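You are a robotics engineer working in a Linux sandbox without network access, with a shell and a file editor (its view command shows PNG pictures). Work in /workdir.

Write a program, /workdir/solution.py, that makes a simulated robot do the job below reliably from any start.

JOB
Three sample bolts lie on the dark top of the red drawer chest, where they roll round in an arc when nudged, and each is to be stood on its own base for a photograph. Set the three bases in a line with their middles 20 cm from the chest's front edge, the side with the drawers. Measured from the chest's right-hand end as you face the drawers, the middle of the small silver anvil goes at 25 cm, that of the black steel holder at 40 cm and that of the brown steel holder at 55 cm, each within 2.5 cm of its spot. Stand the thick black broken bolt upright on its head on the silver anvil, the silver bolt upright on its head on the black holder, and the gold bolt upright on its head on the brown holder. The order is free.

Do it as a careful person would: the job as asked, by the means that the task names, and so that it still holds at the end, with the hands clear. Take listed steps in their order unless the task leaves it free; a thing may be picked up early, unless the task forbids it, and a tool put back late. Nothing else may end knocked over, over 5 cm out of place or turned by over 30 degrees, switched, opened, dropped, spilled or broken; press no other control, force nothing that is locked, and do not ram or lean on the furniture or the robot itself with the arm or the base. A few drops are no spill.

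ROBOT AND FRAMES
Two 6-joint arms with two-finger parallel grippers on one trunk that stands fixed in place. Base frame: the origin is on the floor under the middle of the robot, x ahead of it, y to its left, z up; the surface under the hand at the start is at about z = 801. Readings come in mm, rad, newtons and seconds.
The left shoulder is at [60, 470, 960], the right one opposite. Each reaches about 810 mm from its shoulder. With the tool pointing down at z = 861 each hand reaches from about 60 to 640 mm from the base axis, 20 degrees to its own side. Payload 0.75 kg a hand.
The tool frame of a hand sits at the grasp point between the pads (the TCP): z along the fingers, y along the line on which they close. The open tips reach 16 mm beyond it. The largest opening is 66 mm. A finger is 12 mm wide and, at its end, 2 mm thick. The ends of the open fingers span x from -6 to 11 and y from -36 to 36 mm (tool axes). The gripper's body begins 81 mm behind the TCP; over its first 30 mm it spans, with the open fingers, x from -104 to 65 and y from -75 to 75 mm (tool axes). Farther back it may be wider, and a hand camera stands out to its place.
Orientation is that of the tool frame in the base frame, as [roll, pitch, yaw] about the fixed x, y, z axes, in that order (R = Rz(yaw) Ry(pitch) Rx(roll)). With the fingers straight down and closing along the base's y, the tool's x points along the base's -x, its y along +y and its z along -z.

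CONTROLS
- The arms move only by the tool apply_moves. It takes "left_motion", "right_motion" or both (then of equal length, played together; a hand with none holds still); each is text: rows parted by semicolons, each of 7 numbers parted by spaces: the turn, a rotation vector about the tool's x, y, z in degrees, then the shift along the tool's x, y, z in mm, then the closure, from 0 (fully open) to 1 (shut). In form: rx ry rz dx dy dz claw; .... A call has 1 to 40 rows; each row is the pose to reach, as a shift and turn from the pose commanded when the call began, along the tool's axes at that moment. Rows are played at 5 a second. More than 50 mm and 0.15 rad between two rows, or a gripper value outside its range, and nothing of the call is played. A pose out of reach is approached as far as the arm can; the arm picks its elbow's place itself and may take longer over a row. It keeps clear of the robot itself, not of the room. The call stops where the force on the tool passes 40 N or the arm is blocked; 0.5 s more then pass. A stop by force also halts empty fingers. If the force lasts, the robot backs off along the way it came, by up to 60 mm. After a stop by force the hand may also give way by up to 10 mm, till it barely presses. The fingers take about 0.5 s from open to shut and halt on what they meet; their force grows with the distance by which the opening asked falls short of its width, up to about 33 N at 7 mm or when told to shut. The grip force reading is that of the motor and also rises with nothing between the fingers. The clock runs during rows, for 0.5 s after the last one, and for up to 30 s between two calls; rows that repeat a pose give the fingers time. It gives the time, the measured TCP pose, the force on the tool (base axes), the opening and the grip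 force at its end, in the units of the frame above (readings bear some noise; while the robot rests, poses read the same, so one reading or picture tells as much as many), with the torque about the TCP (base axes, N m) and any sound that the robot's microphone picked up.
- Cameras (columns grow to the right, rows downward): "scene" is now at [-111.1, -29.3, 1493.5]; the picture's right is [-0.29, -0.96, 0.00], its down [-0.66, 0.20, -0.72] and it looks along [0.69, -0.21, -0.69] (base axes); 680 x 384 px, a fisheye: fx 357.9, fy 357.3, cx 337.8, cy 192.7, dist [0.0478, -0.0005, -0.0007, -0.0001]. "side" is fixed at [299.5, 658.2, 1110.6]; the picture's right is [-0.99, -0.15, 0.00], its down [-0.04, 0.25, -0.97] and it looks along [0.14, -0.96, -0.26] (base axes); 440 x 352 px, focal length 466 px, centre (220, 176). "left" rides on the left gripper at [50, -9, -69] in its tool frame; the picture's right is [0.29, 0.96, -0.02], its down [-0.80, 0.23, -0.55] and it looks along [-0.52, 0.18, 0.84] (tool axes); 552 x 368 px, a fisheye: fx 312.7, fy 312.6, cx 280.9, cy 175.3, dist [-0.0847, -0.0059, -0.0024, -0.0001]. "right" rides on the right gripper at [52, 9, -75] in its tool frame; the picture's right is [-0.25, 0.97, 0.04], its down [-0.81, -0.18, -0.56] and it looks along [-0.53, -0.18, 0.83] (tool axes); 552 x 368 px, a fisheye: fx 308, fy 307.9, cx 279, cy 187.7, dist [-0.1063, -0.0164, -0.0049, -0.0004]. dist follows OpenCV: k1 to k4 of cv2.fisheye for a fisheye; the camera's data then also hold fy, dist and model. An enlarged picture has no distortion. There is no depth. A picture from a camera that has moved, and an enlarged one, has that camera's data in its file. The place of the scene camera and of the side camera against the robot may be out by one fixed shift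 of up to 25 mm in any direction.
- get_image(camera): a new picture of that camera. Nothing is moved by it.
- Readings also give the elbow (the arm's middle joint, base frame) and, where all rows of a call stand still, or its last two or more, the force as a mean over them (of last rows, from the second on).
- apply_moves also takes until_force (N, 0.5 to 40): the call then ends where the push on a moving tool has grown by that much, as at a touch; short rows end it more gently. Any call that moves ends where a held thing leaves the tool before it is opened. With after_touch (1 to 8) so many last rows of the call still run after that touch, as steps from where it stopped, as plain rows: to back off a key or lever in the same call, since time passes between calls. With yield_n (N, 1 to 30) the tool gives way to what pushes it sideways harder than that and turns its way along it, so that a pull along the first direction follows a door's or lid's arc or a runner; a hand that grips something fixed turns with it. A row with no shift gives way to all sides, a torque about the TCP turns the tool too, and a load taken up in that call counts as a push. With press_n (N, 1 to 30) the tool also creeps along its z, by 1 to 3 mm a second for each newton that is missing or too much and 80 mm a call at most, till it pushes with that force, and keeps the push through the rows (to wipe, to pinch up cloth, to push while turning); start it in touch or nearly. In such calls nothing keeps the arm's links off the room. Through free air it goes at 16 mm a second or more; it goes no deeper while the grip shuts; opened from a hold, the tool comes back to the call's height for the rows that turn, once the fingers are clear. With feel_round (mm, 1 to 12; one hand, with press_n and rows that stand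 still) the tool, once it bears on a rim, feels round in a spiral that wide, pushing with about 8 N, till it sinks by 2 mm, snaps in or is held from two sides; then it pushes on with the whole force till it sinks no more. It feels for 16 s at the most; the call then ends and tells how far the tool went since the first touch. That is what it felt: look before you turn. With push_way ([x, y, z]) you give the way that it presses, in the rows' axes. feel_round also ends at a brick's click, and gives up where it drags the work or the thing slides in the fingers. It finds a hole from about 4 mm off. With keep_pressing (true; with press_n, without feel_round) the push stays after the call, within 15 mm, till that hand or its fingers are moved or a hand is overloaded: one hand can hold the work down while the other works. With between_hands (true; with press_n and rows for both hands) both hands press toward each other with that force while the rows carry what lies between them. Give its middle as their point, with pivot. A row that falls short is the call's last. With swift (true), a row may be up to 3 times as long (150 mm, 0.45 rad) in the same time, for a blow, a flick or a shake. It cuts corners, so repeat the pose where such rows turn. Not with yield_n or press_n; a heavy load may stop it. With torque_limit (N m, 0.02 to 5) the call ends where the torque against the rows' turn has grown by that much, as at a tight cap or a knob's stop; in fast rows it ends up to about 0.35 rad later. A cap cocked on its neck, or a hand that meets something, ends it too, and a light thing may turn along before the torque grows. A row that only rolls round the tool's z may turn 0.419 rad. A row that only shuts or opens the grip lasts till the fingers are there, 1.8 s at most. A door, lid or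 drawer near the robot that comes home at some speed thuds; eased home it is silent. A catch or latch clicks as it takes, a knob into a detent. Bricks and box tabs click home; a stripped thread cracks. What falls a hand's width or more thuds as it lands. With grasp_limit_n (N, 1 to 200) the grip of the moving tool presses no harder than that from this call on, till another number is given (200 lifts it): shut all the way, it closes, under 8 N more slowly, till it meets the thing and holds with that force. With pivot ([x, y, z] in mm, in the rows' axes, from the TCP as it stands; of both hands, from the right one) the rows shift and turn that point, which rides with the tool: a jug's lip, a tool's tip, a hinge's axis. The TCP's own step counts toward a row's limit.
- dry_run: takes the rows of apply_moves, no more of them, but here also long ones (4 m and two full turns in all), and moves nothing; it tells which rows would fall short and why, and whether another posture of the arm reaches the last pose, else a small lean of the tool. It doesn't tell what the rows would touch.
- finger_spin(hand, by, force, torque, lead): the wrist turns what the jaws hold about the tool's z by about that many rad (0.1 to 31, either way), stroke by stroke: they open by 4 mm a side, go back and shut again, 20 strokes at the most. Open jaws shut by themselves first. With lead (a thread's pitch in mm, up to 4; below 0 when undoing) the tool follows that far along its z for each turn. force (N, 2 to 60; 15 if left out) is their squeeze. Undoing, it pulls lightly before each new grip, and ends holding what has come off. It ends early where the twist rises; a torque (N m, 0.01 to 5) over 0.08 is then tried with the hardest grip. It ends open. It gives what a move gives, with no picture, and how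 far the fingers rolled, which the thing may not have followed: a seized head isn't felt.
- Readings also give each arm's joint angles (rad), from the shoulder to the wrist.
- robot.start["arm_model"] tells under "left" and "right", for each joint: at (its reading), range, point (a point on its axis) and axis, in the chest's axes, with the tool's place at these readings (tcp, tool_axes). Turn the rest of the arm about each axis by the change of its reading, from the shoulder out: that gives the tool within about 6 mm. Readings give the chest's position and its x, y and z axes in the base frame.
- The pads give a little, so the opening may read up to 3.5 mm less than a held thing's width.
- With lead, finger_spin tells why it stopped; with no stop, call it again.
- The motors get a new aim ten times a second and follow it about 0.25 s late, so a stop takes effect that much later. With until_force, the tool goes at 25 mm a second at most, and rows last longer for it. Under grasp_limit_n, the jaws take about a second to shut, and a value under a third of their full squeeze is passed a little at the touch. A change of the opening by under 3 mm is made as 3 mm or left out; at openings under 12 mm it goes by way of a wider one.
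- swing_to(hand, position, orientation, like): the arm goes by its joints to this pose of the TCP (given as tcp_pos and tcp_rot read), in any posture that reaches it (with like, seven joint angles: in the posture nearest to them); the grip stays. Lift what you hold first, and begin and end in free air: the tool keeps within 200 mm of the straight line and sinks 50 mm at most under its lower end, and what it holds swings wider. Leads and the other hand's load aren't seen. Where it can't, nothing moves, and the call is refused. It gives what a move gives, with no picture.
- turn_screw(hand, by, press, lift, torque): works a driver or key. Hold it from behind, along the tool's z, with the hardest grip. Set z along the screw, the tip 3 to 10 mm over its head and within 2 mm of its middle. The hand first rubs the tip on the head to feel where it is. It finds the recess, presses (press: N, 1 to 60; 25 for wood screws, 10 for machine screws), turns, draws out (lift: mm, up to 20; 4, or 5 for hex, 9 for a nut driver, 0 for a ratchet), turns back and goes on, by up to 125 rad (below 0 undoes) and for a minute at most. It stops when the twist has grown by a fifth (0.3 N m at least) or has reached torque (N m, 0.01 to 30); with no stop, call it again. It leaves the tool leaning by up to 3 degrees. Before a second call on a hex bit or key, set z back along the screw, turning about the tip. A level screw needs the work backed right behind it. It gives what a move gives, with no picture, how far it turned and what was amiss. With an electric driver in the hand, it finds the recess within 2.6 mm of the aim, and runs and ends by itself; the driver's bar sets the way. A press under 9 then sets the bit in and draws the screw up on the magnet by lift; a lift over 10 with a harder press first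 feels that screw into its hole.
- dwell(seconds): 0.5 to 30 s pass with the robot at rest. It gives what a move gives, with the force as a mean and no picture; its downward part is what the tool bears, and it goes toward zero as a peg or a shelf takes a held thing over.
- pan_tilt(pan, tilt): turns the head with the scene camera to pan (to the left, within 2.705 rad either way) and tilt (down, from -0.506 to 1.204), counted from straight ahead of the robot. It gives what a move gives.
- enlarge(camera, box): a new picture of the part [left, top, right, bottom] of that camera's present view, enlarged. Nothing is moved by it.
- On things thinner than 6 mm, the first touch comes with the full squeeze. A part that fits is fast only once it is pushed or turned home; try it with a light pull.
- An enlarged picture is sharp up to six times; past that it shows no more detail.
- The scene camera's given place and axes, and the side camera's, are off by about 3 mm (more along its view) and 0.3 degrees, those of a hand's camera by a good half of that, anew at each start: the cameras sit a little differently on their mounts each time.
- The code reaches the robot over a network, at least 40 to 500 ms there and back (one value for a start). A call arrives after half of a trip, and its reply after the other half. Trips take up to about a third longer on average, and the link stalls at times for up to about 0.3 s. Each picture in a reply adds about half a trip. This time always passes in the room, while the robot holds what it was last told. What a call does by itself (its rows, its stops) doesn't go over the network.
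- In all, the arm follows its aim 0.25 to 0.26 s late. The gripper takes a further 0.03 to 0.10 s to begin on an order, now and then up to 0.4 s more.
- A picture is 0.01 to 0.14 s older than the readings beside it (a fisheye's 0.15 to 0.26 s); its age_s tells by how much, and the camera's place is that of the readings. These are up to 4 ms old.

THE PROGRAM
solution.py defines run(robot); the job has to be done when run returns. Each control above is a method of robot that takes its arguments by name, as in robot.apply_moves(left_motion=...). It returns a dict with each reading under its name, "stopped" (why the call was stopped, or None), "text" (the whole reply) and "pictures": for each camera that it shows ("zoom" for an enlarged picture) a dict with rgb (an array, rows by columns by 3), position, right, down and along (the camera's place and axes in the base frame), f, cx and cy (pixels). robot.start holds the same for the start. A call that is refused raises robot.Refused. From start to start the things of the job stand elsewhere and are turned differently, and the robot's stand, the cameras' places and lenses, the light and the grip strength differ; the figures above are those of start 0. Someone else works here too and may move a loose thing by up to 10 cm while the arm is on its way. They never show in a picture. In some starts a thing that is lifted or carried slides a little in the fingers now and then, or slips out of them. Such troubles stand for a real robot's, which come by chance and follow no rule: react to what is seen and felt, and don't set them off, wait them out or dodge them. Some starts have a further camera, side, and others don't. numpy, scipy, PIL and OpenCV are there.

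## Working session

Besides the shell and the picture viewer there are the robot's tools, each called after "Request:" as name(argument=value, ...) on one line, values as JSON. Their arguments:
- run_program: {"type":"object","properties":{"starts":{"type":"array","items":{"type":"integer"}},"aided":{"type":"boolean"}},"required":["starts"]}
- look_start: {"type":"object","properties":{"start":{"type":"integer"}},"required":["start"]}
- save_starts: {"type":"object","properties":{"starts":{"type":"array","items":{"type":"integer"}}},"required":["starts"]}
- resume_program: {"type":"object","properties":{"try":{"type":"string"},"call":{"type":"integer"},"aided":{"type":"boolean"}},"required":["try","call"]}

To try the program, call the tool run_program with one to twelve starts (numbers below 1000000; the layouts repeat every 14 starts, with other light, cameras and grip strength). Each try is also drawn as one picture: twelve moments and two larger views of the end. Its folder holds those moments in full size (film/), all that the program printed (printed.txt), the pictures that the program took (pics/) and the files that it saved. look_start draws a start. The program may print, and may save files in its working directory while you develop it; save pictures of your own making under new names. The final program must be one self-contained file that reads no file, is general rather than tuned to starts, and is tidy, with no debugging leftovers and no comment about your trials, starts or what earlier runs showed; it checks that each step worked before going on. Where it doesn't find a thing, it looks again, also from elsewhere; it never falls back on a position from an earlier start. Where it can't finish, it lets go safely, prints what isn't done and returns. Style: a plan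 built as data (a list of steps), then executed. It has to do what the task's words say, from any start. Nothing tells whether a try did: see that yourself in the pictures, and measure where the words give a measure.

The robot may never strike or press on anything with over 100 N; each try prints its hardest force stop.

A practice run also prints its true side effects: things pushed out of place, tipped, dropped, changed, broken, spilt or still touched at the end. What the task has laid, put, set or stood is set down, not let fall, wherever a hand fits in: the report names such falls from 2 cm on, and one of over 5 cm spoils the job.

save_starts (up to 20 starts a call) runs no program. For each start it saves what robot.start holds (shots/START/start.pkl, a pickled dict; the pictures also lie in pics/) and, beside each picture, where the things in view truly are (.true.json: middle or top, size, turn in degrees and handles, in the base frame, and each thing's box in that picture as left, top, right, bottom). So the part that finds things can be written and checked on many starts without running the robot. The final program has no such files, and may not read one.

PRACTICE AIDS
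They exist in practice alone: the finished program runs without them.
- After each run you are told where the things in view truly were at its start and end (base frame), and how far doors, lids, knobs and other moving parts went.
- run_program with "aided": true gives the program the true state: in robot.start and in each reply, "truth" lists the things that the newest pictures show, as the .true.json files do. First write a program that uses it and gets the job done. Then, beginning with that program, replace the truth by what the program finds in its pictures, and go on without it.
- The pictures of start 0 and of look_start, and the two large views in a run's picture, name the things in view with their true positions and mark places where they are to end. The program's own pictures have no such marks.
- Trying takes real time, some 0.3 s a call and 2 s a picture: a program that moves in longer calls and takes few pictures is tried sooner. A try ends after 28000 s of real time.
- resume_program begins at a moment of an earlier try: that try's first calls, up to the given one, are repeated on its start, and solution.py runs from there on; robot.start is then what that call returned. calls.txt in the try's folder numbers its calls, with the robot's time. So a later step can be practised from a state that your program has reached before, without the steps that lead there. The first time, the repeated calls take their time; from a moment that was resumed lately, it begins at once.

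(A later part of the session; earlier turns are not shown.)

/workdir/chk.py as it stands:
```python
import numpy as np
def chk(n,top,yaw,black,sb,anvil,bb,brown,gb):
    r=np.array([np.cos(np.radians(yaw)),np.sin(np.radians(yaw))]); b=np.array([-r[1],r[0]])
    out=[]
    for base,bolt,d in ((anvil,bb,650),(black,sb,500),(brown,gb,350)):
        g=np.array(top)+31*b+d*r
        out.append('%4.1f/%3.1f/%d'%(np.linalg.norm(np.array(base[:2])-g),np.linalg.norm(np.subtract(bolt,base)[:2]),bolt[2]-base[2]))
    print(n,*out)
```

Request:
run_program(starts=[221,222,223,224,225,226,227])

```text
start 221: the program ran to its end; ended at 435 s after 333 calls; force stops 0; side effects: none; picture: runs/031_start221/film.png
truly, at the start (base frame, mm): threaded bolt holder middle [577.0, -4.0, 826.0], turned -165.0 degrees; fixture chest top top [473.0, 381.0, 802.0], turned -93.0 degrees; m-twenty hex bolt middle [387.0, -235.0, 814.0], turned -93.0 degrees; small spare anvil middle [479.0, -351.0, 823.0], turned -69.0 degrees; broken bolt middle [404.0, -416.0, 817.0], turned -93.0 degrees; threaded bolt holder middle [575.0, 165.0, 822.0], turned -129.0 degrees; m-twenty hex bolt middle [429.0, 183.0, 814.0], turned -93.0 degrees; m-sixteen wedges drawer middle [355.0, 162.0, 683.0], slid to 45.9 (shut 0.0, open 240.0); m-sixteen washer middle [607.0, -305.0, 803.0], turned -62.0 degrees; wedge test plate middle [367.0, 56.0, 658.0], turned -93.0 degrees; wedge test plate middle [366.0, 163.0, 656.0], turned -93.0 degrees; m-twenty wedges drawer middle [345.0, -288.0, 683.0], slid to 33.0 (shut 0.0, open 240.0); wedge test plate middle [350.0, -175.0, 655.0], turned -93.0 degrees; wedge test plate middle [350.0, -293.0, 656.0], turned -93.0 degrees; wedge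 test plate middle [368.0, 279.0, 655.0], turned -93.0 degrees
truly, at the end (base frame, mm): threaded bolt holder middle [482.0, -118.0, 826.0], turned -176.0 degrees; fixture chest top top [473.0, 381.0, 802.0], turned -93.0 degrees; m-twenty hex bolt middle [483.0, -117.0, 886.0], turned -50.0 degrees; small spare anvil middle [473.0, -267.0, 823.0], turned -60.0 degrees; broken bolt middle [474.0, -267.0, 886.0], turned -60.0 degrees; threaded bolt holder middle [488.0, 31.0, 822.0], turned -139.0 degrees; m-twenty hex bolt middle [488.0, 31.0, 878.0], turned -139.0 degrees; impact record sheet middle [474.0, 582.0, 802.0], its own corners [[352.0, 447.0, 802.0], [560.0, 421.0, 802.0], [596.0, 716.0, 802.0], [388.0, 742.0, 802.0]], 100% lying open; m-twelve wedges drawer middle [391.0, 611.0, 683.0], slid to 34.2 (shut 0.0, open 240.0); wedge test plate middle [340.0, -404.0, 658.0], turned -93.0 degrees; m-twenty wedges drawer middle [345.0, -288.0, 683.0], slid to 33.0 (shut 0.0, open 240.0); wedge test plate middle [350.0, -293.0, 656.0], turned -93.0 degrees; m-sixteen washer middle [607.0, -305.0, 803.0], turned -62.0 degrees; wedge test plate middle [368.0, 279.0, 655.0], turned -93.0 degrees
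truly, parts that move: m-sixteen wedges drawer slides from 0 (shut) to 240 (open) mm: 45.9 at the start, 45.9 to 45.9 on the way, 45.9 at the end; m-twenty wedges drawer slides from 0 (shut) to 240 (open) mm: 33 at the start, 33 to 33 on the way, 33 at the end; m-twelve wedges drawer slides from 0 (shut) to 240 (open) mm: 34.2 at the start, 34.2 to 34.2 on the way, 34.2 at the end
set the black holder on its spot
set the brown holder on its spot
stand the gold bolt on the brown holder
stand the silver bolt on the black holder
set the anvil on its spot
stand the broken bolt on the anvil
Done: each bolt stands on its base.

start 222: the program ran to its end; ended at 364 s after 359 calls; force stops 0; side effects: none; picture: runs/031_start222/film.png
truly, at the start (base frame, mm): threaded bolt holder middle [471.0, 15.0, 815.0], turned 89.0 degrees; fixture chest top top [452.0, 421.0, 791.0], turned -89.0 degrees; m-twenty hex bolt middle [405.0, -199.0, 804.0], turned -89.0 degrees; small spare anvil middle [588.0, -357.0, 813.0], turned -41.0 degrees; broken bolt middle [433.0, -379.0, 807.0], turned -89.0 degrees; threaded bolt holder middle [601.0, 196.0, 811.0], turned 100.0 degrees; m-twenty hex bolt middle [420.0, 221.0, 804.0], turned -89.0 degrees; m-sixteen wedges drawer middle [394.0, 196.0, 673.0], slid to 0.0 (shut 0.0, open 240.0); m-sixteen washer middle [564.0, -226.0, 793.0], turned -53.0 degrees; m-twenty wedges drawer middle [370.0, -255.0, 673.0], slid to 29.1 (shut 0.0, open 240.0)
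truly, at the end (base frame, mm): threaded bolt holder middle [490.0, -76.0, 815.0], turned 80.0 degrees; fixture chest top top [452.0, 421.0, 791.0], turned -89.0 degrees; m-twenty hex bolt middle [490.0, -76.0, 874.0], turned -50.0 degrees; small spare anvil middle [492.0, -229.0, 813.0], turned -46.0 degrees; broken bolt middle [493.0, -229.0, 877.0], turned -58.0 degrees; threaded bolt holder middle [486.0, 72.0, 811.0], turned 104.0 degrees; m-twenty hex bolt middle [487.0, 71.0, 867.0], turned -131.0 degrees; impact record sheet middle [439.0, 621.0, 792.0], its own corners [[326.0, 479.0, 792.0], [535.0, 467.0, 792.0], [553.0, 763.0, 792.0], [343.0, 776.0, 792.0]], 100% lying open; m-twelve wedges drawer middle [389.0, 646.0, 673.0], slid to 0.0 (shut 0.0, open 240.0); wedge test plate middle [372.0, -371.0, 648.0], turned -89.0 degrees; m-twenty wedges drawer middle [370.0, -255.0, 673.0], slid to 29.1 (shut 0.0, open 240.0); m-sixteen washer middle [564.0, -226.0, 793.0], turned -53.0 degrees; wedge test plate middle [375.0, -259.0, 646.0], turned -89.0 degrees
truly, parts that move: m-sixteen wedges drawer slides from 0 (shut) to 240 (open) mm: 0 at the start, 0 to 0 on the way, 0 at the end; m-twenty wedges drawer slides from 0 (shut) to 240 (open) mm: 29.1 at the start, 29.1 to 29.1 on the way, 29.1 at the end; m-twelve wedges drawer slides from 0 (shut) to 240 (open) mm: 0 at the start, 0 to 0 on the way, 0 at the end; m-twenty holders drawer slides from 0 (shut) to 240 (open) mm: 0 at the start, 0 to 0 on the way, 0 at the end; m-sixteen holders drawer slides from 0 (shut) to 240 (open) mm: 0 at the start, 0 to 0 on the way, 0 at the end
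set the black holder on its spot
set the brown holder on its spot
stand the gold bolt on the brown holder
stand the silver bolt on the black holder
set the anvil on its spot
the anvil is no longer in the right hand
the right arm stopped: stopped in row 1 (right hand): the held thing left the tool; the commanded pose is now the measured one
set the anvil on its spot
stand the broken bolt on the anvil
Done: each bolt stands on its base.

start 223: the program ran to its end; ended at 423 s after 338 calls; force stops 0; side effects: none; picture: runs/031_start223/film.png
truly, at the start (base frame, mm): threaded bolt holder middle [573.0, -60.0, 814.0], turned 118.0 degrees; fixture chest top top [455.0, 360.0, 790.0], turned -93.0 degrees; m-twenty hex bolt middle [367.0, -256.0, 803.0], turned -93.0 degrees; small spare anvil middle [489.0, -359.0, 812.0], turned -174.0 degrees; broken bolt middle [383.0, -437.0, 805.0], turned -93.0 degrees; threaded bolt holder middle [569.0, 127.0, 811.0], turned -6.0 degrees; m-twenty hex bolt middle [410.0, 163.0, 803.0], turned -93.0 degrees; m-sixteen washer middle [574.0, -302.0, 792.0], turned -104.0 degrees; m-sixteen wedges drawer middle [382.0, 139.0, 671.0], slid to 0.0 (shut 0.0, open 240.0); m-twenty wedges drawer middle [357.0, -310.0, 671.0], slid to 0.0 (shut 0.0, open 240.0)
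truly, at the end (base frame, mm): threaded bolt holder middle [454.0, -139.0, 814.0], turned 77.0 degrees; fixture chest top top [455.0, 360.0, 790.0], turned -93.0 degrees; m-twenty hex bolt middle [453.0, -139.0, 875.0], turned -51.0 degrees; small spare anvil middle [453.0, -288.0, 812.0], turned -161.0 degrees; broken bolt middle [454.0, -287.0, 876.0], turned -81.0 degrees; threaded bolt holder middle [470.0, 7.0, 811.0], turned -27.0 degrees; m-twenty hex bolt middle [470.0, 7.0, 867.0], turned -134.0 degrees; impact record sheet middle [457.0, 561.0, 790.0], its own corners [[334.0, 427.0, 790.0], [542.0, 400.0, 790.0], [580.0, 695.0, 790.0], [371.0, 721.0, 791.0]], 100% lying open; m-twelve wedges drawer middle [361.0, 591.0, 671.0], slid to 46.5 (shut 0.0, open 240.0); m-twenty wedges drawer middle [357.0, -310.0, 671.0], slid to 0.0 (shut 0.0, open 240.0); m-sixteen washer middle [574.0, -302.0, 792.0], turned -104.0 degrees; wedge test plate middle [387.0, 706.0, 644.0], turned -93.0 degrees
truly, parts that move: m-sixteen wedges drawer slides from 0 (shut) to 240 (open) mm: 0 at the start, 0 to 0 on the way, 0 at the end; m-twenty wedges drawer slides from 0 (shut) to 240 (open) mm: 0 at the start, 0 to 0 on the way, 0 at the end; m-twelve wedges drawer slides from 0 (shut) to 240 (open) mm: 46.5 at the start, 46.5 to 46.5 on the way, 46.5 at the end; m-twenty holders drawer slides from 0 (shut) to 240 (open) mm: 0 at the start, 0 to 0 on the way, 0 at the end; m-sixteen holders drawer slides from 0 (shut) to 240 (open) mm: 46.6 at the start, 46.6 to 46.6 on the way, 46.6 at the end
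set the black holder on its spot
set the brown holder on its spot
stand the gold bolt on the brown holder
stand the silver bolt on the black holder
set the anvil on its spot
stand the broken bolt on the anvil
Done: each bolt stands on its base.

start 224: the program ran to its end; ended at 337 s after 323 calls; force stops 0; side effects: none; picture: runs/031_start224/film.png
truly, at the start (base frame, mm): threaded bolt holder middle [531.0, -103.0, 825.0], turned 28.0 degrees; fixture chest top top [435.0, 382.0, 801.0], turned -90.0 degrees; m-twenty hex bolt middle [379.0, -238.0, 814.0], turned -90.0 degrees; small spare anvil middle [557.0, -362.0, 823.0], turned 145.0 degrees; broken bolt middle [404.0, -418.0, 817.0], turned -90.0 degrees; threaded bolt holder middle [559.0, 108.0, 821.0], turned -151.0 degrees; m-twenty hex bolt middle [400.0, 182.0, 814.0], turned -90.0 degrees; m-sixteen wedges drawer middle [327.0, 158.0, 682.0], slid to 47.1 (shut 0.0, open 240.0); wedge test plate middle [344.0, 52.0, 658.0], turned -90.0 degrees; wedge test plate middle [337.0, 159.0, 656.0], turned -90.0 degrees; m-sixteen washer middle [594.0, -280.0, 803.0], turned -88.0 degrees; m-twenty wedges drawer middle [372.0, -293.0, 682.0], slid to 0.0 (shut 0.0, open 240.0); wedge test plate middle [333.0, 274.0, 655.0], turned -90.0 degrees
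truly, at the end (base frame, mm): threaded bolt holder middle [465.0, -114.0, 825.0], turned 27.0 degrees; fixture chest top top [435.0, 382.0, 801.0], turned -90.0 degrees; m-twenty hex bolt middle [466.0, -114.0, 885.0], turned -50.0 degrees; small spare anvil middle [467.0, -265.0, 824.0], turned 163.0 degrees; broken bolt middle [469.0, -264.0, 888.0], turned -67.0 degrees; threaded bolt holder middle [468.0, 32.0, 821.0], turned -162.0 degrees; m-twenty hex bolt middle [468.0, 33.0, 878.0], turned -140.0 degrees; impact record sheet middle [426.0, 582.0, 802.0], its own corners [[310.0, 442.0, 802.0], [520.0, 426.0, 801.0], [542.0, 722.0, 802.0], [332.0, 738.0, 802.0]], 100% lying open; m-twelve wedges drawer middle [376.0, 607.0, 682.0], slid to 0.0 (shut 0.0, open 240.0); m-twenty wedges drawer middle [372.0, -293.0, 682.0], slid to 0.0 (shut 0.0, open 240.0); m-sixteen washer middle [594.0, -280.0, 803.0], turned -88.0 degrees; wedge test plate middle [333.0, 274.0, 655.0], turned -90.0 degrees
truly, parts that move: m-sixteen wedges drawer slides from 0 (shut) to 240 (open) mm: 47.1 at the start, 47.1 to 47.1 on the way, 47.1 at the end; m-twenty wedges drawer slides from 0 (shut) to 240 (open) mm: 0 at the start, 0 to 0 on the way, 0 at the end; m-twelve wedges drawer slides from 0 (shut) to 240 (open) mm: 0 at the start, 0 to 0 on the way, 0 at the end; m-twenty holders drawer slides from 0 (shut) to 240 (open) mm: 0 at the start, 0 to 0 on the way, 0 at the end
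set the black holder on its spot
set the brown holder on its spot
stand the gold bolt on the brown holder
stand the silver bolt on the black holder
set the anvil on its spot
stand the broken bolt on the anvil
Done: each bolt stands on its base.

start 225: the program ran to its end; ended at 366 s after 327 calls; force stops 0; side effects: none; picture: runs/031_start225/film.png
truly, at the start (base frame, mm): threaded bolt holder middle [473.0, 2.0, 829.0], turned -108.0 degrees; fixture chest top top [481.0, 369.0, 805.0], turned -90.0 degrees; m-twenty hex bolt middle [431.0, -251.0, 818.0], turned -90.0 degrees; small spare anvil middle [559.0, -418.0, 828.0], turned 158.0 degrees; broken bolt middle [458.0, -431.0, 820.0], turned -90.0 degrees; threaded bolt holder middle [601.0, 161.0, 826.0], turned 178.0 degrees; m-twenty hex bolt middle [448.0, 169.0, 818.0], turned -90.0 degrees; impact record sheet middle [469.0, 569.0, 805.0], its own corners [[355.0, 427.0, 805.0], [565.0, 414.0, 805.0], [583.0, 711.0, 805.0], [374.0, 724.0, 805.0]], 100% lying open; m-twelve wedges drawer middle [419.0, 594.0, 686.0], slid to 0.0 (shut 0.0, open 240.0); m-twenty wedges drawer middle [425.0, -306.0, 686.0], slid to 0.0 (shut 0.0, open 240.0); m-sixteen washer middle [634.0, -310.0, 806.0], turned -113.0 degrees; wiping rag middle [468.0, 1017.0, 809.0], its own corners [[377.0, 1130.0, 809.0], [373.0, 913.0, 809.0], [553.0, 907.0, 809.0], [557.0, 1124.0, 809.0]], 100% lying open; cloth tray middle [466.0, 1019.0, 815.0], turned -90.0 degrees
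truly, at the end (base frame, mm): threaded bolt holder middle [516.0, -129.0, 830.0], turned -118.0 degrees; fixture chest top top [481.0, 369.0, 805.0], turned -90.0 degrees; m-twenty hex bolt middle [515.0, -130.0, 890.0], turned -39.0 degrees; small spare anvil middle [517.0, -280.0, 828.0], turned 172.0 degrees; broken bolt middle [519.0, -280.0, 893.0], turned -70.0 degrees; threaded bolt holder middle [517.0, 18.0, 826.0], turned 167.0 degrees; m-twenty hex bolt middle [516.0, 18.0, 882.0], turned -138.0 degrees; impact record sheet middle [469.0, 569.0, 805.0], its own corners [[355.0, 427.0, 805.0], [565.0, 414.0, 805.0], [583.0, 711.0, 805.0], [374.0, 724.0, 805.0]], 100% lying open; m-twelve wedges drawer middle [419.0, 594.0, 686.0], slid to 0.0 (shut 0.0, open 240.0); m-twenty wedges drawer middle [425.0, -306.0, 686.0], slid to 0.0 (shut 0.0, open 240.0); wedge test plate middle [384.0, 260.0, 659.0], turned -90.0 degrees; m-sixteen washer middle [634.0, -310.0, 806.0], turned -113.0 degrees
truly, parts that move: m-twelve wedges drawer slides from 0 (shut) to 240 (open) mm: 0 at the start, 0 to 0 on the way, 0 at the end; m-twenty wedges drawer slides from 0 (shut) to 240 (open) mm: 0 at the start, 0 to 0 on the way, 0 at the end; m-twenty holders drawer slides from 0 (shut) to 240 (open) mm: 41.9 at the start, 41.9 to 41.9 on the way, 41.9 at the end; m-sixteen wedges drawer slides from 0 (shut) to 240 (open) mm: 43.7 at the start, 43.7 to 43.7 on the way, 43.7 at the end; m-sixteen holders drawer slides from 0 (shut) to 240 (open) mm: 0 at the start, 0 to 0 on the way, 0 at the end; m-sixteen washers drawer slides from 0 (shut) to 240 (open) mm: 0 at the start, 0 to 0 on the way, 0 at the end
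set the black holder on its spot
set the brown holder on its spot
stand the gold bolt on the brown holder
stand the silver bolt on the black holder
set the anvil on its spot
stand the broken bolt on the anvil
Done: each bolt stands on its base.

start 226: the program ran to its end; ended at 424 s after 333 calls; force stops 0; side effects: none; picture: runs/031_start226/film.png
truly, at the start (base frame, mm): threaded bolt holder middle [555.0, -68.0, 816.0], turned 81.0 degrees; fixture chest top top [405.0, 429.0, 792.0], turned -87.0 degrees; m-twenty hex bolt middle [381.0, -193.0, 805.0], turned -87.0 degrees; small spare anvil middle [513.0, -426.0, 816.0], turned -7.0 degrees; broken bolt middle [415.0, -371.0, 808.0], turned -87.0 degrees; threaded bolt holder middle [437.0, 150.0, 813.0], turned 91.0 degrees; m-twenty hex bolt middle [381.0, 228.0, 805.0], turned -87.0 degrees; m-sixteen washer middle [573.0, -233.0, 794.0], turned -81.0 degrees; m-sixteen wedges drawer middle [355.0, 201.0, 673.0], slid to 0.0 (shut 0.0, open 240.0); m-twenty wedges drawer middle [335.0, -250.0, 673.0], slid to 41.5 (shut 0.0, open 240.0); wedge test plate middle [341.0, -255.0, 647.0], turned -87.0 degrees
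truly, at the end (base frame, mm): threaded bolt holder middle [463.0, -69.0, 816.0], turned 80.0 degrees; fixture chest top top [405.0, 429.0, 792.0], turned -87.0 degrees; m-twenty hex bolt middle [464.0, -69.0, 877.0], turned -40.0 degrees; small spare anvil middle [468.0, -219.0, 816.0], turned 17.0 degrees; broken bolt middle [471.0, -219.0, 883.0], turned -61.0 degrees; threaded bolt holder middle [454.0, 80.0, 813.0], turned 94.0 degrees; m-twenty hex bolt middle [456.0, 80.0, 869.0], turned -134.0 degrees; impact record sheet middle [385.0, 628.0, 793.0], its own corners [[277.0, 482.0, 793.0], [487.0, 477.0, 792.0], [493.0, 774.0, 793.0], [284.0, 779.0, 793.0]], 100% lying open; m-twelve wedges drawer middle [290.0, 649.0, 673.0], slid to 44.1 (shut 0.0, open 240.0); wedge test plate middle [342.0, -367.0, 649.0], turned -87.0 degrees; m-twenty wedges drawer middle [335.0, -250.0, 673.0], slid to 41.5 (shut 0.0, open 240.0); m-sixteen washer middle [573.0, -233.0, 794.0], turned -81.0 degrees; wedge test plate middle [341.0, -255.0, 647.0], turned -87.0 degrees
truly, parts that move: m-sixteen wedges drawer slides from 0 (shut) to 240 (open) mm: 0 at the start, 0 to 0 on the way, 0 at the end; m-twenty wedges drawer slides from 0 (shut) to 240 (open) mm: 41.5 at the start, 41.5 to 41.5 on the way, 41.5 at the end; m-twelve wedges drawer slides from 0 (shut) to 240 (open) mm: 44.1 at the start, 44.1 to 44.1 on the way, 44.1 at the end; m-twenty holders drawer slides from 0 (shut) to 240 (open) mm: 0 at the start, 0 to 0 on the way, 0 at the end; m-sixteen holders drawer slides from 0 (shut) to 240 (open) mm: 0 at the start, 0 to 0 on the way, 0 at the end; m-sixteen washers drawer slides from 0 (shut) to 240 (open) mm: 0 at the start, 0 to 0 on the way, 0 at the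 end
set the black holder on its spot
set the brown holder on its spot
stand the gold bolt on the brown holder
stand the silver bolt on the black holder
set the anvil on its spot
stand the broken bolt on the anvil
Done: each bolt stands on its base.

start 227: the program ran to its end; ended at 588 s after 461 calls; force stops 0; side effects: none; picture: runs/031_start227/film.png
truly, at the start (base frame, mm): threaded bolt holder middle [456.0, -58.0, 834.0], turned -67.0 degrees; fixture chest top top [494.0, 306.0, 809.0], turned -96.0 degrees; m-twenty hex bolt middle [379.0, -306.0, 822.0], turned -96.0 degrees; small spare anvil middle [491.0, -520.0, 831.0], turned -135.0 degrees; broken bolt middle [387.0, -487.0, 825.0], turned -96.0 degrees; threaded bolt holder middle [556.0, 88.0, 830.0], turned 143.0 degrees; m-twenty hex bolt middle [441.0, 110.0, 822.0], turned -96.0 degrees; m-sixteen washer middle [584.0, -358.0, 811.0], turned -73.0 degrees; m-sixteen wedges drawer middle [412.0, 88.0, 690.0], slid to 0.0 (shut 0.0, open 240.0); m-twenty wedges drawer middle [339.0, -357.0, 690.0], slid to 27.8 (shut 0.0, open 240.0); wedge test plate middle [345.0, -362.0, 664.0], turned -96.0 degrees; wedge test plate middle [350.0, -244.0, 663.0], turned -96.0 degrees; wedge test plate middle [329.0, -473.0, 666.0], turned -96.0 degrees
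truly, at the end (base frame, mm): threaded bolt holder middle [478.0, -190.0, 834.0], turned -74.0 degrees; fixture chest top top [494.0, 306.0, 809.0], turned -96.0 degrees; m-twenty hex bolt middle [477.0, -190.0, 895.0], turned -49.0 degrees; small spare anvil middle [462.0, -342.0, 831.0], turned -113.0 degrees; broken bolt middle [462.0, -342.0, 895.0], turned -50.0 degrees; threaded bolt holder middle [490.0, -41.0, 830.0], turned 123.0 degrees; m-twenty hex bolt middle [491.0, -41.0, 887.0], turned -126.0 degrees; impact record sheet middle [504.0, 506.0, 810.0], its own corners [[376.0, 377.0, 810.0], [583.0, 342.0, 809.0], [633.0, 635.0, 810.0], [426.0, 670.0, 810.0]], 100% lying open; m-twenty wedges drawer middle [339.0, -357.0, 690.0], slid to 27.8 (shut 0.0, open 240.0); wedge test plate middle [329.0, -473.0, 666.0], turned -96.0 degrees; m-twelve wedges drawer middle [456.0, 536.0, 690.0], slid to 0.0 (shut 0.0, open 240.0); m-sixteen washer middle [584.0, -358.0, 811.0], turned -73.0 degrees; wedge test plate middle [345.0, -362.0, 664.0], turned -96.0 degrees; wedge test plate middle [350.0, -244.0, 663.0], turned -96.0 degrees
truly, parts that move: m-sixteen wedges drawer slides from 0 (shut) to 240 (open) mm: 0 at the start, 0 to 0 on the way, 0 at the end; m-twenty wedges drawer slides from 0 (shut) to 240 (open) mm: 27.8 at the start, 27.8 to 27.8 on the way, 27.8 at the end; m-twelve wedges drawer slides from 0 (shut) to 240 (open) mm: 0 at the start, 0 to 0 on the way, 0 at the end; m-sixteen holders drawer slides from 0 (shut) to 240 (open) mm: 0 at the start, 0 to 0 on the way, 0 at the end
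set the black holder on its spot
move the brown holder to a handier place
set the brown holder on its spot
the brown holder is no longer in the right hand
the right arm stopped: stopped in row 1 (right hand): the held thing left the tool; the commanded pose is now the measured one
set the brown holder on its spot
move the gold bolt to a handier place
stand the gold bolt on the brown holder
stand the silver bolt on the black holder
set the anvil on its spot
stand the broken bolt on the anvil
Done: each bolt stands on its base.
```

```bash
cd /workdir && python - <<'E'
from chk import chk
chk(221,(473,381),-93,(482,-118,826),(483,-117,886),(473,-267,823),(474,-267,886),(488,31,822),(488,31,878))
chk(222,(452,421),-89,(490,-76,815),(490,-76,874),(492,-229,813),(493,-229,877),(486,72,811),(487,71,867))
chk(223,(455,360),-93,(454,-139,814),(453,-139,875),(453,-288,812),(454,-287,876),(470,7,811),(470,7,867))
chk(224,(435,382),-90,(465,-114,825),(466,-114,885),(467,-265,824),(469,-264,888),(468,32,821),(468,33,878))
chk(225,(481,369),-90,(516,-129,830),(515,-130,890),(517,-280,828),(519,-280,893),(517,18,826),(516,18,882))
chk(226,(405,429),-87,(463,-69,816),(464,-69,877),(468,-219,816),(471,-219,883),(454,80,813),(456,80,869))
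chk(227,(494,306),-96,(478,-190,834),(477,-190,895),(462,-342,831),(462,-342,895),(490,-41,830),(491,-41,887))
E
```

```text
221  4.1/1.0/63  4.6/1.4/60  2.6/0.0/56
222  2.4/1.0/64  2.9/0.0/59  3.1/1.4/56
223  2.9/1.4/64  6.1/1.0/61  3.0/0.0/56
224  3.2/2.2/64  4.1/1.0/60  2.0/1.0/57
225  5.1/2.0/65  4.5/1.4/60  5.1/1.0/56
226  2.0/3.0/67  0.9/1.0/61  1.1/2.0/56
227  5.4/0.0/64  7.1/1.0/61  4.7/1.0/57
```

Request:
run_program(starts=[228,229,230,231,232,233,234])

```text
start 228: the program ran to its end; ended at 393 s after 354 calls; force stops 0; side effects: none; picture: runs/032_start228/film.png
truly, at the start (base frame, mm): threaded bolt holder middle [538.0, -70.0, 827.0], turned -21.0 degrees; fixture chest top top [500.0, 350.0, 803.0], turned -94.0 degrees; m-twenty hex bolt middle [406.0, -265.0, 815.0], turned -94.0 degrees; small spare anvil middle [576.0, -516.0, 826.0], turned 112.0 degrees; broken bolt middle [420.0, -447.0, 818.0], turned -94.0 degrees; threaded bolt holder middle [614.0, 75.0, 823.0], turned -52.0 degrees; m-twenty hex bolt middle [453.0, 152.0, 815.0], turned -94.0 degrees; m-sixteen wedges drawer middle [425.0, 129.0, 684.0], slid to 0.0 (shut 0.0, open 240.0); m-sixteen washer middle [543.0, -396.0, 804.0], turned -83.0 degrees; m-twenty wedges drawer middle [395.0, -320.0, 684.0], slid to 0.0 (shut 0.0, open 240.0)
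truly, at the end (base frame, mm): threaded bolt holder middle [501.0, -148.0, 827.0], turned -23.0 degrees; fixture chest top top [500.0, 350.0, 803.0], turned -94.0 degrees; m-twenty hex bolt middle [500.0, -147.0, 887.0], turned -62.0 degrees; small spare anvil middle [493.0, -299.0, 826.0], turned 166.0 degrees; broken bolt middle [495.0, -298.0, 892.0], turned -70.0 degrees; threaded bolt holder middle [511.0, -2.0, 823.0], turned -71.0 degrees; m-twenty hex bolt middle [512.0, -2.0, 880.0], turned -138.0 degrees; impact record sheet middle [503.0, 550.0, 803.0], its own corners [[379.0, 417.0, 803.0], [587.0, 389.0, 803.0], [627.0, 683.0, 803.0], [419.0, 711.0, 803.0]], 100% lying open; m-sixteen washer middle [543.0, -396.0, 804.0], turned -83.0 degrees; m-twelve wedges drawer middle [454.0, 578.0, 684.0], slid to 0.0 (shut 0.0, open 240.0); m-twenty wedges drawer middle [395.0, -320.0, 684.0], slid to 0.0 (shut 0.0, open 240.0)
truly, parts that move: m-sixteen wedges drawer slides from 0 (shut) to 240 (open) mm: 0 at the start, 0 to 0 on the way, 0 at the end; m-twenty wedges drawer slides from 0 (shut) to 240 (open) mm: 0 at the start, 0 to 0 on the way, 0 at the end; m-twelve wedges drawer slides from 0 (shut) to 240 (open) mm: 0 at the start, 0 to 0 on the way, 0 at the end; m-twenty holders drawer slides from 0 (shut) to 240 (open) mm: 0 at the start, 0 to 0 on the way, 0 at the end; m-sixteen holders drawer slides from 0 (shut) to 240 (open) mm: 0 at the start, 0 to 0 on the way, 0 at the end; m-sixteen washers drawer slides from 0 (shut) to 240 (open) mm: 0 at the start, 0 to 0 on the way, 0 at the end
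set the black holder on its spot
set the brown holder on its spot
stand the gold bolt on the brown holder
stand the silver bolt on the black holder
set the anvil on its spot
stand the broken bolt on the anvil
Done: each bolt stands on its base.

start 229: the program ran to its end; ended at 469 s after 335 calls; force stops 0; side effects: none; picture: runs/032_start229/film.png
truly, at the start (base frame, mm): threaded bolt holder middle [489.0, -75.0, 830.0], turned -138.0 degrees; fixture chest top top [473.0, 357.0, 807.0], turned -90.0 degrees; m-twenty hex bolt middle [418.0, -263.0, 820.0], turned -90.0 degrees; small spare anvil middle [589.0, -498.0, 831.0], turned 100.0 degrees; broken bolt middle [444.0, -443.0, 822.0], turned -90.0 degrees; threaded bolt holder middle [621.0, 153.0, 827.0], turned 2.0 degrees; m-twenty hex bolt middle [439.0, 157.0, 820.0], turned -90.0 degrees; m-sixteen washer middle [622.0, -356.0, 808.0], turned -109.0 degrees; m-sixteen wedges drawer middle [412.0, 132.0, 688.0], slid to 0.0 (shut 0.0, open 240.0); m-twenty wedges drawer middle [364.0, -318.0, 688.0], slid to 46.7 (shut 0.0, open 240.0); wedge test plate middle [365.0, -435.0, 663.0], turned -90.0 degrees; wedge test plate middle [370.0, -323.0, 662.0], turned -90.0 degrees; wedge test plate middle [364.0, -205.0, 661.0], turned -90.0 degrees
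truly, at the end (base frame, mm): threaded bolt holder middle [504.0, -139.0, 830.0], turned -139.0 degrees; fixture chest top top [473.0, 357.0, 807.0], turned -90.0 degrees; m-twenty hex bolt middle [504.0, -139.0, 890.0], turned -51.0 degrees; small spare anvil middle [505.0, -292.0, 831.0], turned 113.0 degrees; broken bolt middle [506.0, -291.0, 898.0], turned -72.0 degrees; threaded bolt holder middle [507.0, 7.0, 827.0], turned -27.0 degrees; m-twenty hex bolt middle [506.0, 6.0, 882.0], turned -144.0 degrees; impact record sheet middle [463.0, 557.0, 807.0], its own corners [[348.0, 416.0, 807.0], [557.0, 401.0, 807.0], [579.0, 697.0, 807.0], [369.0, 712.0, 807.0]], 100% lying open; m-twelve wedges drawer middle [413.0, 582.0, 688.0], slid to 0.0 (shut 0.0, open 240.0); wedge test plate middle [365.0, -435.0, 663.0], turned -90.0 degrees; m-twenty wedges drawer middle [364.0, -318.0, 688.0], slid to 46.7 (shut 0.0, open 240.0); wedge test plate middle [370.0, -323.0, 662.0], turned -90.0 degrees; m-sixteen washer middle [622.0, -356.0, 808.0], turned -109.0 degrees
truly, parts that move: m-sixteen wedges drawer slides from 0 (shut) to 240 (open) mm: 0 at the start, 0 to 0 on the way, 0 at the end; m-twenty wedges drawer slides from 0 (shut) to 240 (open) mm: 46.7 at the start, 46.7 to 46.7 on the way, 46.7 at the end; m-twelve wedges drawer slides from 0 (shut) to 240 (open) mm: 0 at the start, 0 to 0 on the way, 0 at the end; m-twenty holders drawer slides from 0 (shut) to 240 (open) mm: 0 at the start, 0 to 0 on the way, 0 at the end; m-sixteen holders drawer slides from 0 (shut) to 240 (open) mm: 0 at the start, 0 to 0 on the way, 0 at the end
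set the black holder on its spot
set the brown holder on its spot
stand the gold bolt on the brown holder
stand the silver bolt on the black holder
set the anvil on its spot
stand the broken bolt on the anvil
Done: each bolt stands on its base.

start 230: the program ran to its end; ended at 362 s after 358 calls; force stops 0; side effects: none; picture: runs/032_start230/film.png
truly, at the start (base frame, mm): threaded bolt holder middle [543.0, -84.0, 819.0], turned -109.0 degrees; fixture chest top top [452.0, 339.0, 795.0], turned -92.0 degrees; m-twenty hex bolt middle [381.0, -279.0, 807.0], turned -92.0 degrees; small spare anvil middle [491.0, -478.0, 817.0], turned 77.0 degrees; broken bolt middle [403.0, -460.0, 810.0], turned -92.0 degrees; threaded bolt holder middle [508.0, 126.0, 815.0], turned -65.0 degrees; m-twenty hex bolt middle [413.0, 140.0, 807.0], turned -92.0 degrees; m-sixteen washer middle [599.0, -343.0, 796.0], turned -50.0 degrees; m-twenty wedges drawer middle [373.0, -334.0, 676.0], slid to 0.0 (shut 0.0, open 240.0); m-sixteen wedges drawer middle [386.0, 116.0, 676.0], slid to 0.0 (shut 0.0, open 240.0)
truly, at the end (base frame, mm): threaded bolt holder middle [472.0, -158.0, 819.0], turned -109.0 degrees; fixture chest top top [452.0, 339.0, 795.0], turned -92.0 degrees; m-twenty hex bolt middle [470.0, -158.0, 879.0], turned -49.0 degrees; small spare anvil middle [468.0, -311.0, 817.0], turned 98.0 degrees; broken bolt middle [467.0, -310.0, 882.0], turned -63.0 degrees; threaded bolt holder middle [477.0, -8.0, 815.0], turned -69.0 degrees; m-twenty hex bolt middle [479.0, -9.0, 871.0], turned -139.0 degrees; impact record sheet middle [448.0, 539.0, 795.0], its own corners [[329.0, 402.0, 795.0], [538.0, 381.0, 795.0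], [567.0, 677.0, 795.0], [358.0, 697.0, 795.0]], 100% lying open; m-twelve wedges drawer middle [355.0, 567.0, 676.0], slid to 42.7 (shut 0.0, open 240.0); m-twenty wedges drawer middle [373.0, -334.0, 676.0], slid to 0.0 (shut 0.0, open 240.0); m-sixteen washer middle [599.0, -343.0, 796.0], turned -50.0 degrees; wedge test plate middle [377.0, 683.0, 648.0], turned -92.0 degrees
truly, parts that move: m-twenty wedges drawer slides from 0 (shut) to 240 (open) mm: 0 at the start, 0 to 0 on the way, 0 at the end; m-sixteen wedges drawer slides from 0 (shut) to 240 (open) mm: 0 at the start, 0 to 0 on the way, 0 at the end; m-twelve wedges drawer slides from 0 (shut) to 240 (open) mm: 42.7 at the start, 42.7 to 42.7 on the way, 42.7 at the end; m-twenty holders drawer slides from 0 (shut) to 240 (open) mm: 0 at the start, 0 to 0 on the way, 0 at the end; m-sixteen holders drawer slides from 0 (shut) to 240 (open) mm: 0 at the start, 0 to 0 on the way, 0 at the end
set the black holder on its spot
set the brown holder on its spot
stand the gold bolt on the brown holder
stand the silver bolt on the black holder
set the anvil on its spot
stand the broken bolt on the anvil
Done: each bolt stands on its base.

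start 231: the program ran to its end; ended at 526 s after 409 calls; force stops 0; side effects: none; picture: runs/032_start231/film.png
truly, at the start (base frame, mm): threaded bolt holder middle [578.0, 54.0, 831.0], turned 120.0 degrees; fixture chest top top [457.0, 424.0, 807.0], turned -88.0 degrees; m-twenty hex bolt middle [430.0, -197.0, 820.0], turned -88.0 degrees; small spare anvil middle [558.0, -426.0, 830.0], turned -149.0 degrees; broken bolt middle [464.0, -376.0, 822.0], turned -88.0 degrees; threaded bolt holder middle [549.0, 206.0, 827.0], turned -86.0 degrees; m-twenty hex bolt middle [432.0, 223.0, 820.0], turned -88.0 degrees; impact record sheet middle [438.0, 624.0, 807.0], its own corners [[329.0, 478.0, 807.0], [539.0, 472.0, 807.0], [547.0, 769.0, 807.0], [337.0, 775.0, 808.0]], 100% lying open; m-twelve wedges drawer middle [387.0, 647.0, 688.0], slid to 0.0 (shut 0.0, open 240.0); m-twenty wedges drawer middle [426.0, -253.0, 688.0], slid to 0.0 (shut 0.0, open 240.0); m-sixteen washer middle [592.0, -325.0, 809.0], turned -120.0 degrees; wiping rag middle [421.0, 1071.0, 811.0], its own corners [[326.0, 1180.0, 811.0], [329.0, 964.0, 811.0], [509.0, 964.0, 811.0], [506.0, 1181.0, 811.0]], 100% lying open; cloth tray middle [419.0, 1073.0, 817.0], turned -88.0 degrees; m-twelve holders drawer middle [339.0, 644.0, 550.0], slid to 47.8 (shut 0.0, open 240.0)
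truly, at the end (base frame, mm): threaded bolt holder middle [510.0, -72.0, 831.0], turned 84.0 degrees; fixture chest top top [457.0, 424.0, 807.0], turned -88.0 degrees; m-twenty hex bolt middle [510.0, -71.0, 890.0], turned -49.0 degrees; small spare anvil middle [519.0, -223.0, 830.0], turned -125.0 degrees; broken bolt middle [520.0, -221.0, 895.0], turned -60.0 degrees; threaded bolt holder middle [502.0, 78.0, 827.0], turned -94.0 degrees; m-twenty hex bolt middle [503.0, 79.0, 883.0], turned -130.0 degrees; impact record sheet middle [438.0, 624.0, 807.0], its own corners [[329.0, 478.0, 807.0], [539.0, 472.0, 807.0], [547.0, 769.0, 807.0], [337.0, 775.0, 808.0]], 100% lying open; m-twelve wedges drawer middle [387.0, 647.0, 688.0], slid to 0.0 (shut 0.0, open 240.0); m-sixteen washer middle [592.0, -325.0, 809.0], turned -120.0 degrees; m-twenty wedges drawer middle [426.0, -253.0, 688.0], slid to 0.0 (shut 0.0, open 240.0)
truly, parts that move: m-twelve wedges drawer slides from 0 (shut) to 240 (open) mm: 0 at the start, 0 to 0 on the way, 0 at the end; m-twenty wedges drawer slides from 0 (shut) to 240 (open) mm: 0 at the start, 0 to 0 on the way, 0 at the end; m-twelve holders drawer slides from 0 (shut) to 240 (open) mm: 47.8 at the start, 47.8 to 47.8 on the way, 47.8 at the end; m-sixteen wedges drawer slides from 0 (shut) to 240 (open) mm: 0 at the start, 0 to 0 on the way, 0 at the end; m-sixteen holders drawer slides from 0 (shut) to 240 (open) mm: 0 at the start, 0 to 0 on the way, 0 at the end; m-twenty holders drawer slides from 0 (shut) to 240 (open) mm: 0 at the start, 0 to 0 on the way, 0 at the end
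move the black holder to a handier place
the left hand does not see the black holder where it was
move the black holder to a handier place
set the black holder on its spot
set the brown holder on its spot
stand the gold bolt on the brown holder
stand the silver bolt on the black holder
set the anvil on its spot
stand the broken bolt on the anvil
Done: each bolt stands on its base.

start 232: the program ran to its end; ended at 506 s after 334 calls; force stops 0; side effects: none; picture: runs/032_start232/film.png
truly, at the start (base frame, mm): threaded bolt holder middle [433.0, -21.0, 822.0], turned -113.0 degrees; fixture chest top top [433.0, 363.0, 799.0], turned -90.0 degrees; m-twenty hex bolt middle [376.0, -257.0, 812.0], turned -90.0 degrees; small spare anvil middle [568.0, -449.0, 823.0], turned -60.0 degrees; broken bolt middle [401.0, -437.0, 815.0], turned -90.0 degrees; threaded bolt holder middle [532.0, 109.0, 819.0], turned 145.0 degrees; m-twenty hex bolt middle [398.0, 163.0, 812.0], turned -90.0 degrees; m-sixteen wedges drawer middle [334.0, 138.0, 680.0], slid to 37.3 (shut 0.0, open 240.0); m-sixteen washer middle [554.0, -294.0, 801.0], turned -53.0 degrees; wedge test plate middle [345.0, 140.0, 654.0], turned -90.0 degrees; m-twenty wedges drawer middle [369.0, -312.0, 680.0], slid to 0.0 (shut 0.0, open 240.0); wedge test plate middle [341.0, 255.0, 653.0], turned -90.0 degrees
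truly, at the end (base frame, mm): threaded bolt holder middle [462.0, -140.0, 822.0], turned -124.0 degrees; fixture chest top top [433.0, 363.0, 799.0], turned -90.0 degrees; m-twenty hex bolt middle [462.0, -141.0, 882.0], turned -50.0 degrees; small spare anvil middle [462.0, -288.0, 823.0], turned -31.0 degrees; broken bolt middle [463.0, -289.0, 889.0], turned -50.0 degrees; threaded bolt holder middle [461.0, 11.0, 819.0], turned 136.0 degrees; m-twenty hex bolt middle [462.0, 10.0, 874.0], turned -140.0 degrees; impact record sheet middle [424.0, 563.0, 800.0], its own corners [[308.0, 423.0, 800.0], [517.0, 407.0, 799.0], [540.0, 703.0, 800.0], [330.0, 719.0, 800.0]], 100% lying open; m-twelve wedges drawer middle [348.0, 588.0, 680.0], slid to 25.5 (shut 0.0, open 240.0); m-sixteen washer middle [554.0, -294.0, 801.0], turned -53.0 degrees; m-twenty wedges drawer middle [369.0, -312.0, 680.0], slid to 0.0 (shut 0.0, open 240.0); wedge test plate middle [341.0, 255.0, 653.0], turned -90.0 degrees
truly, parts that move: m-sixteen wedges drawer slides from 0 (shut) to 240 (open) mm: 37.3 at the start, 37.3 to 37.3 on the way, 37.3 at the end; m-twenty wedges drawer slides from 0 (shut) to 240 (open) mm: 0 at the start, 0 to 0 on the way, 0 at the end; m-twelve wedges drawer slides from 0 (shut) to 240 (open) mm: 25.5 at the start, 25.5 to 25.5 on the way, 25.5 at the end; m-twenty holders drawer slides from 0 (shut) to 240 (open) mm: 0 at the start, 0 to 0 on the way, 0 at the end; m-sixteen holders drawer slides from 0 (shut) to 240 (open) mm: 47.1 at the start, 47.1 to 47.1 on the way, 47.1 at the end; m-sixteen washers drawer slides from 0 (shut) to 240 (open) mm: 46 at the start, 46 to 46 on the way, 46 at the end; m-twenty washers drawer slides from 0 (shut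) to 240 (open) mm: 47.2 at the start, 47.2 to 47.2 on the way, 47.2 at the end
set the black holder on its spot
set the brown holder on its spot
stand the gold bolt on the brown holder
stand the silver bolt on the black holder
set the anvil on its spot
stand the broken bolt on the anvil
Done: each bolt stands on its base.

start 233: the program ran to its end; ended at 537 s after 407 calls; force stops 0; side effects: none; picture: runs/032_start233/film.png
truly, at the start (base frame, mm): threaded bolt holder middle [559.0, -19.0, 820.0], turned -144.0 degrees; fixture chest top top [445.0, 433.0, 796.0], turned -86.0 degrees; m-twenty hex bolt middle [437.0, -189.0, 809.0], turned -86.0 degrees; small spare anvil middle [526.0, -279.0, 817.0], turned 120.0 degrees; broken bolt middle [476.0, -367.0, 811.0], turned -86.0 degrees; threaded bolt holder middle [568.0, 242.0, 816.0], turned -141.0 degrees; m-twenty hex bolt middle [426.0, 231.0, 809.0], turned -86.0 degrees; m-sixteen wedges drawer middle [363.0, 202.0, 677.0], slid to 38.3 (shut 0.0, open 240.0); wedge test plate middle [388.0, 98.0, 652.0], turned -86.0 degrees; wedge test plate middle [374.0, 204.0, 651.0], turned -86.0 degrees; m-twenty wedges drawer middle [434.0, -244.0, 677.0], slid to 0.0 (shut 0.0, open 240.0); wedge test plate middle [361.0, 319.0, 650.0], turned -86.0 degrees; m-sixteen washer middle [641.0, -210.0, 797.0], turned -59.0 degrees
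truly, at the end (base frame, mm): threaded bolt holder middle [514.0, -62.0, 820.0], turned -137.0 degrees; fixture chest top top [445.0, 433.0, 796.0], turned -86.0 degrees; m-twenty hex bolt middle [513.0, -61.0, 881.0], turned -45.0 degrees; small spare anvil middle [526.0, -211.0, 817.0], turned 124.0 degrees; broken bolt middle [528.0, -209.0, 880.0], turned -60.0 degrees; threaded bolt holder middle [503.0, 89.0, 816.0], turned -172.0 degrees; m-twenty hex bolt middle [502.0, 89.0, 873.0], turned -129.0 degrees; impact record sheet middle [421.0, 632.0, 796.0], its own corners [[316.0, 483.0, 796.0], [526.0, 484.0, 796.0], [525.0, 781.0, 796.0], [316.0, 780.0, 796.0]], 100% lying open; m-twelve wedges drawer middle [369.0, 653.0, 677.0], slid to 0.0 (shut 0.0, open 240.0); wedge test plate middle [361.0, 319.0, 650.0], turned -86.0 degrees; m-twenty wedges drawer middle [434.0, -244.0, 677.0], slid to 0.0 (shut 0.0, open 240.0)
truly, parts that move: m-sixteen wedges drawer slides from 0 (shut) to 240 (open) mm: 38.3 at the start, 38.3 to 38.3 on the way, 38.3 at the end; m-twenty wedges drawer slides from 0 (shut) to 240 (open) mm: 0 at the start, 0 to 0 on the way, 0 at the end; m-twelve wedges drawer slides from 0 (shut) to 240 (open) mm: 0 at the start, 0 to 0 on the way, 0 at the end; m-twenty holders drawer slides from 0 (shut) to 240 (open) mm: 0 at the start, 0 to 0 on the way, 0 at the end; m-sixteen holders drawer slides from 0 (shut) to 240 (open) mm: 0 at the start, 0 to 0 on the way, 0 at the end; m-sixteen washers drawer slides from 0 (shut) to 240 (open) mm: 46.7 at the start, 46.7 to 46.7 on the way, 46.7 at the end
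set the black holder on its spot
the right hand does not see the black holder where it was
set the brown holder on its spot
stand the gold bolt on the brown holder
set the anvil on its spot
stand the broken bolt on the anvil
set the black holder on its spot
the right arm stopped: stopped in row 5 (right hand): the held thing left the tool; the commanded pose is now the measured one
set the black holder on its spot
move the silver bolt to a handier place
stand the silver bolt on the black holder
there is no room on that side of the black holder
Done: each bolt stands on its base.

start 234: the program ran to its end; ended at 427 s after 378 calls; force stops 0; side effects: none; picture: runs/032_start234/film.png
truly, at the start (base frame, mm): threaded bolt holder middle [592.0, 34.0, 824.0], turned -105.0 degrees; fixture chest top top [413.0, 398.0, 799.0], turned -84.0 degrees; m-twenty hex bolt middle [428.0, -224.0, 812.0], turned -84.0 degrees; small spare anvil middle [564.0, -303.0, 821.0], turned -56.0 degrees; broken bolt middle [473.0, -400.0, 815.0], turned -84.0 degrees; threaded bolt holder middle [473.0, 121.0, 820.0], turned 87.0 degrees; m-twenty hex bolt middle [401.0, 196.0, 812.0], turned -84.0 degrees; impact record sheet middle [381.0, 596.0, 800.0], its own corners [[282.0, 444.0, 800.0], [492.0, 452.0, 799.0], [480.0, 749.0, 800.0], [271.0, 740.0, 800.0]], 100% lying open; m-twelve wedges drawer middle [329.0, 616.0, 680.0], slid to 0.0 (shut 0.0, open 240.0); m-twenty wedges drawer middle [396.0, -282.0, 680.0], slid to 31.4 (shut 0.0, open 240.0); wedge test plate middle [383.0, -170.0, 653.0], turned -84.0 degrees; wiping rag middle [334.0, 1041.0, 803.0], its own corners [[232.0, 1144.0, 803.0], [250.0, 928.0, 803.0], [430.0, 941.0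, 803.0], [412.0, 1157.0, 803.0]], 100% lying open; cloth tray middle [332.0, 1043.0, 809.0], turned -84.0 degrees; m-sixteen washer middle [640.0, -238.0, 801.0], turned -82.0 degrees
truly, at the end (base frame, mm): threaded bolt holder middle [501.0, -94.0, 824.0], turned -137.0 degrees; fixture chest top top [413.0, 398.0, 799.0], turned -84.0 degrees; m-twenty hex bolt middle [501.0, -95.0, 884.0], turned -46.0 degrees; small spare anvil middle [517.0, -243.0, 821.0], turned -47.0 degrees; broken bolt middle [518.0, -242.0, 886.0], turned -76.0 degrees; threaded bolt holder middle [481.0, 55.0, 820.0], turned 94.0 degrees; m-twenty hex bolt middle [481.0, 55.0, 877.0], turned -130.0 degrees; impact record sheet middle [381.0, 596.0, 800.0], its own corners [[282.0, 444.0, 800.0], [492.0, 452.0, 799.0], [480.0, 749.0, 800.0], [271.0, 740.0, 800.0]], 100% lying open; m-twelve wedges drawer middle [329.0, 616.0, 680.0], slid to 0.0 (shut 0.0, open 240.0); wedge test plate middle [410.0, -398.0, 656.0], turned -84.0 degrees; m-twenty wedges drawer middle [396.0, -282.0, 680.0], slid to 31.4 (shut 0.0, open 240.0); wedge test plate middle [402.0, -287.0, 654.0], turned -84.0 degrees
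truly, parts that move: m-twelve wedges drawer slides from 0 (shut) to 240 (open) mm: 0 at the start, 0 to 0 on the way, 0 at the end; m-twenty wedges drawer slides from 0 (shut) to 240 (open) mm: 31.4 at the start, 31.4 to 31.4 on the way, 31.4 at the end; m-sixteen wedges drawer slides from 0 (shut) to 240 (open) mm: 0 at the start, 0 to 0 on the way, 0 at the end; m-sixteen holders drawer slides from 0 (shut) to 240 (open) mm: 0 at the start, 0 to 0 on the way, 0 at the end; m-sixteen washers drawer slides from 0 (shut) to 240 (open) mm: 0 at the start, 0 to 0 on the way, 0 at the end; m-twenty holders drawer slides from 0 (shut) to 240 (open) mm: 0 at the start, 0 to 0 on the way, 0 at the end
move the brown holder to a handier place
set the black holder on its spot
set the brown holder on its spot
stand the gold bolt on the brown holder
stand the silver bolt on the black holder
set the anvil on its spot
stand the broken bolt on the anvil
Done: each bolt stands on its base.
```

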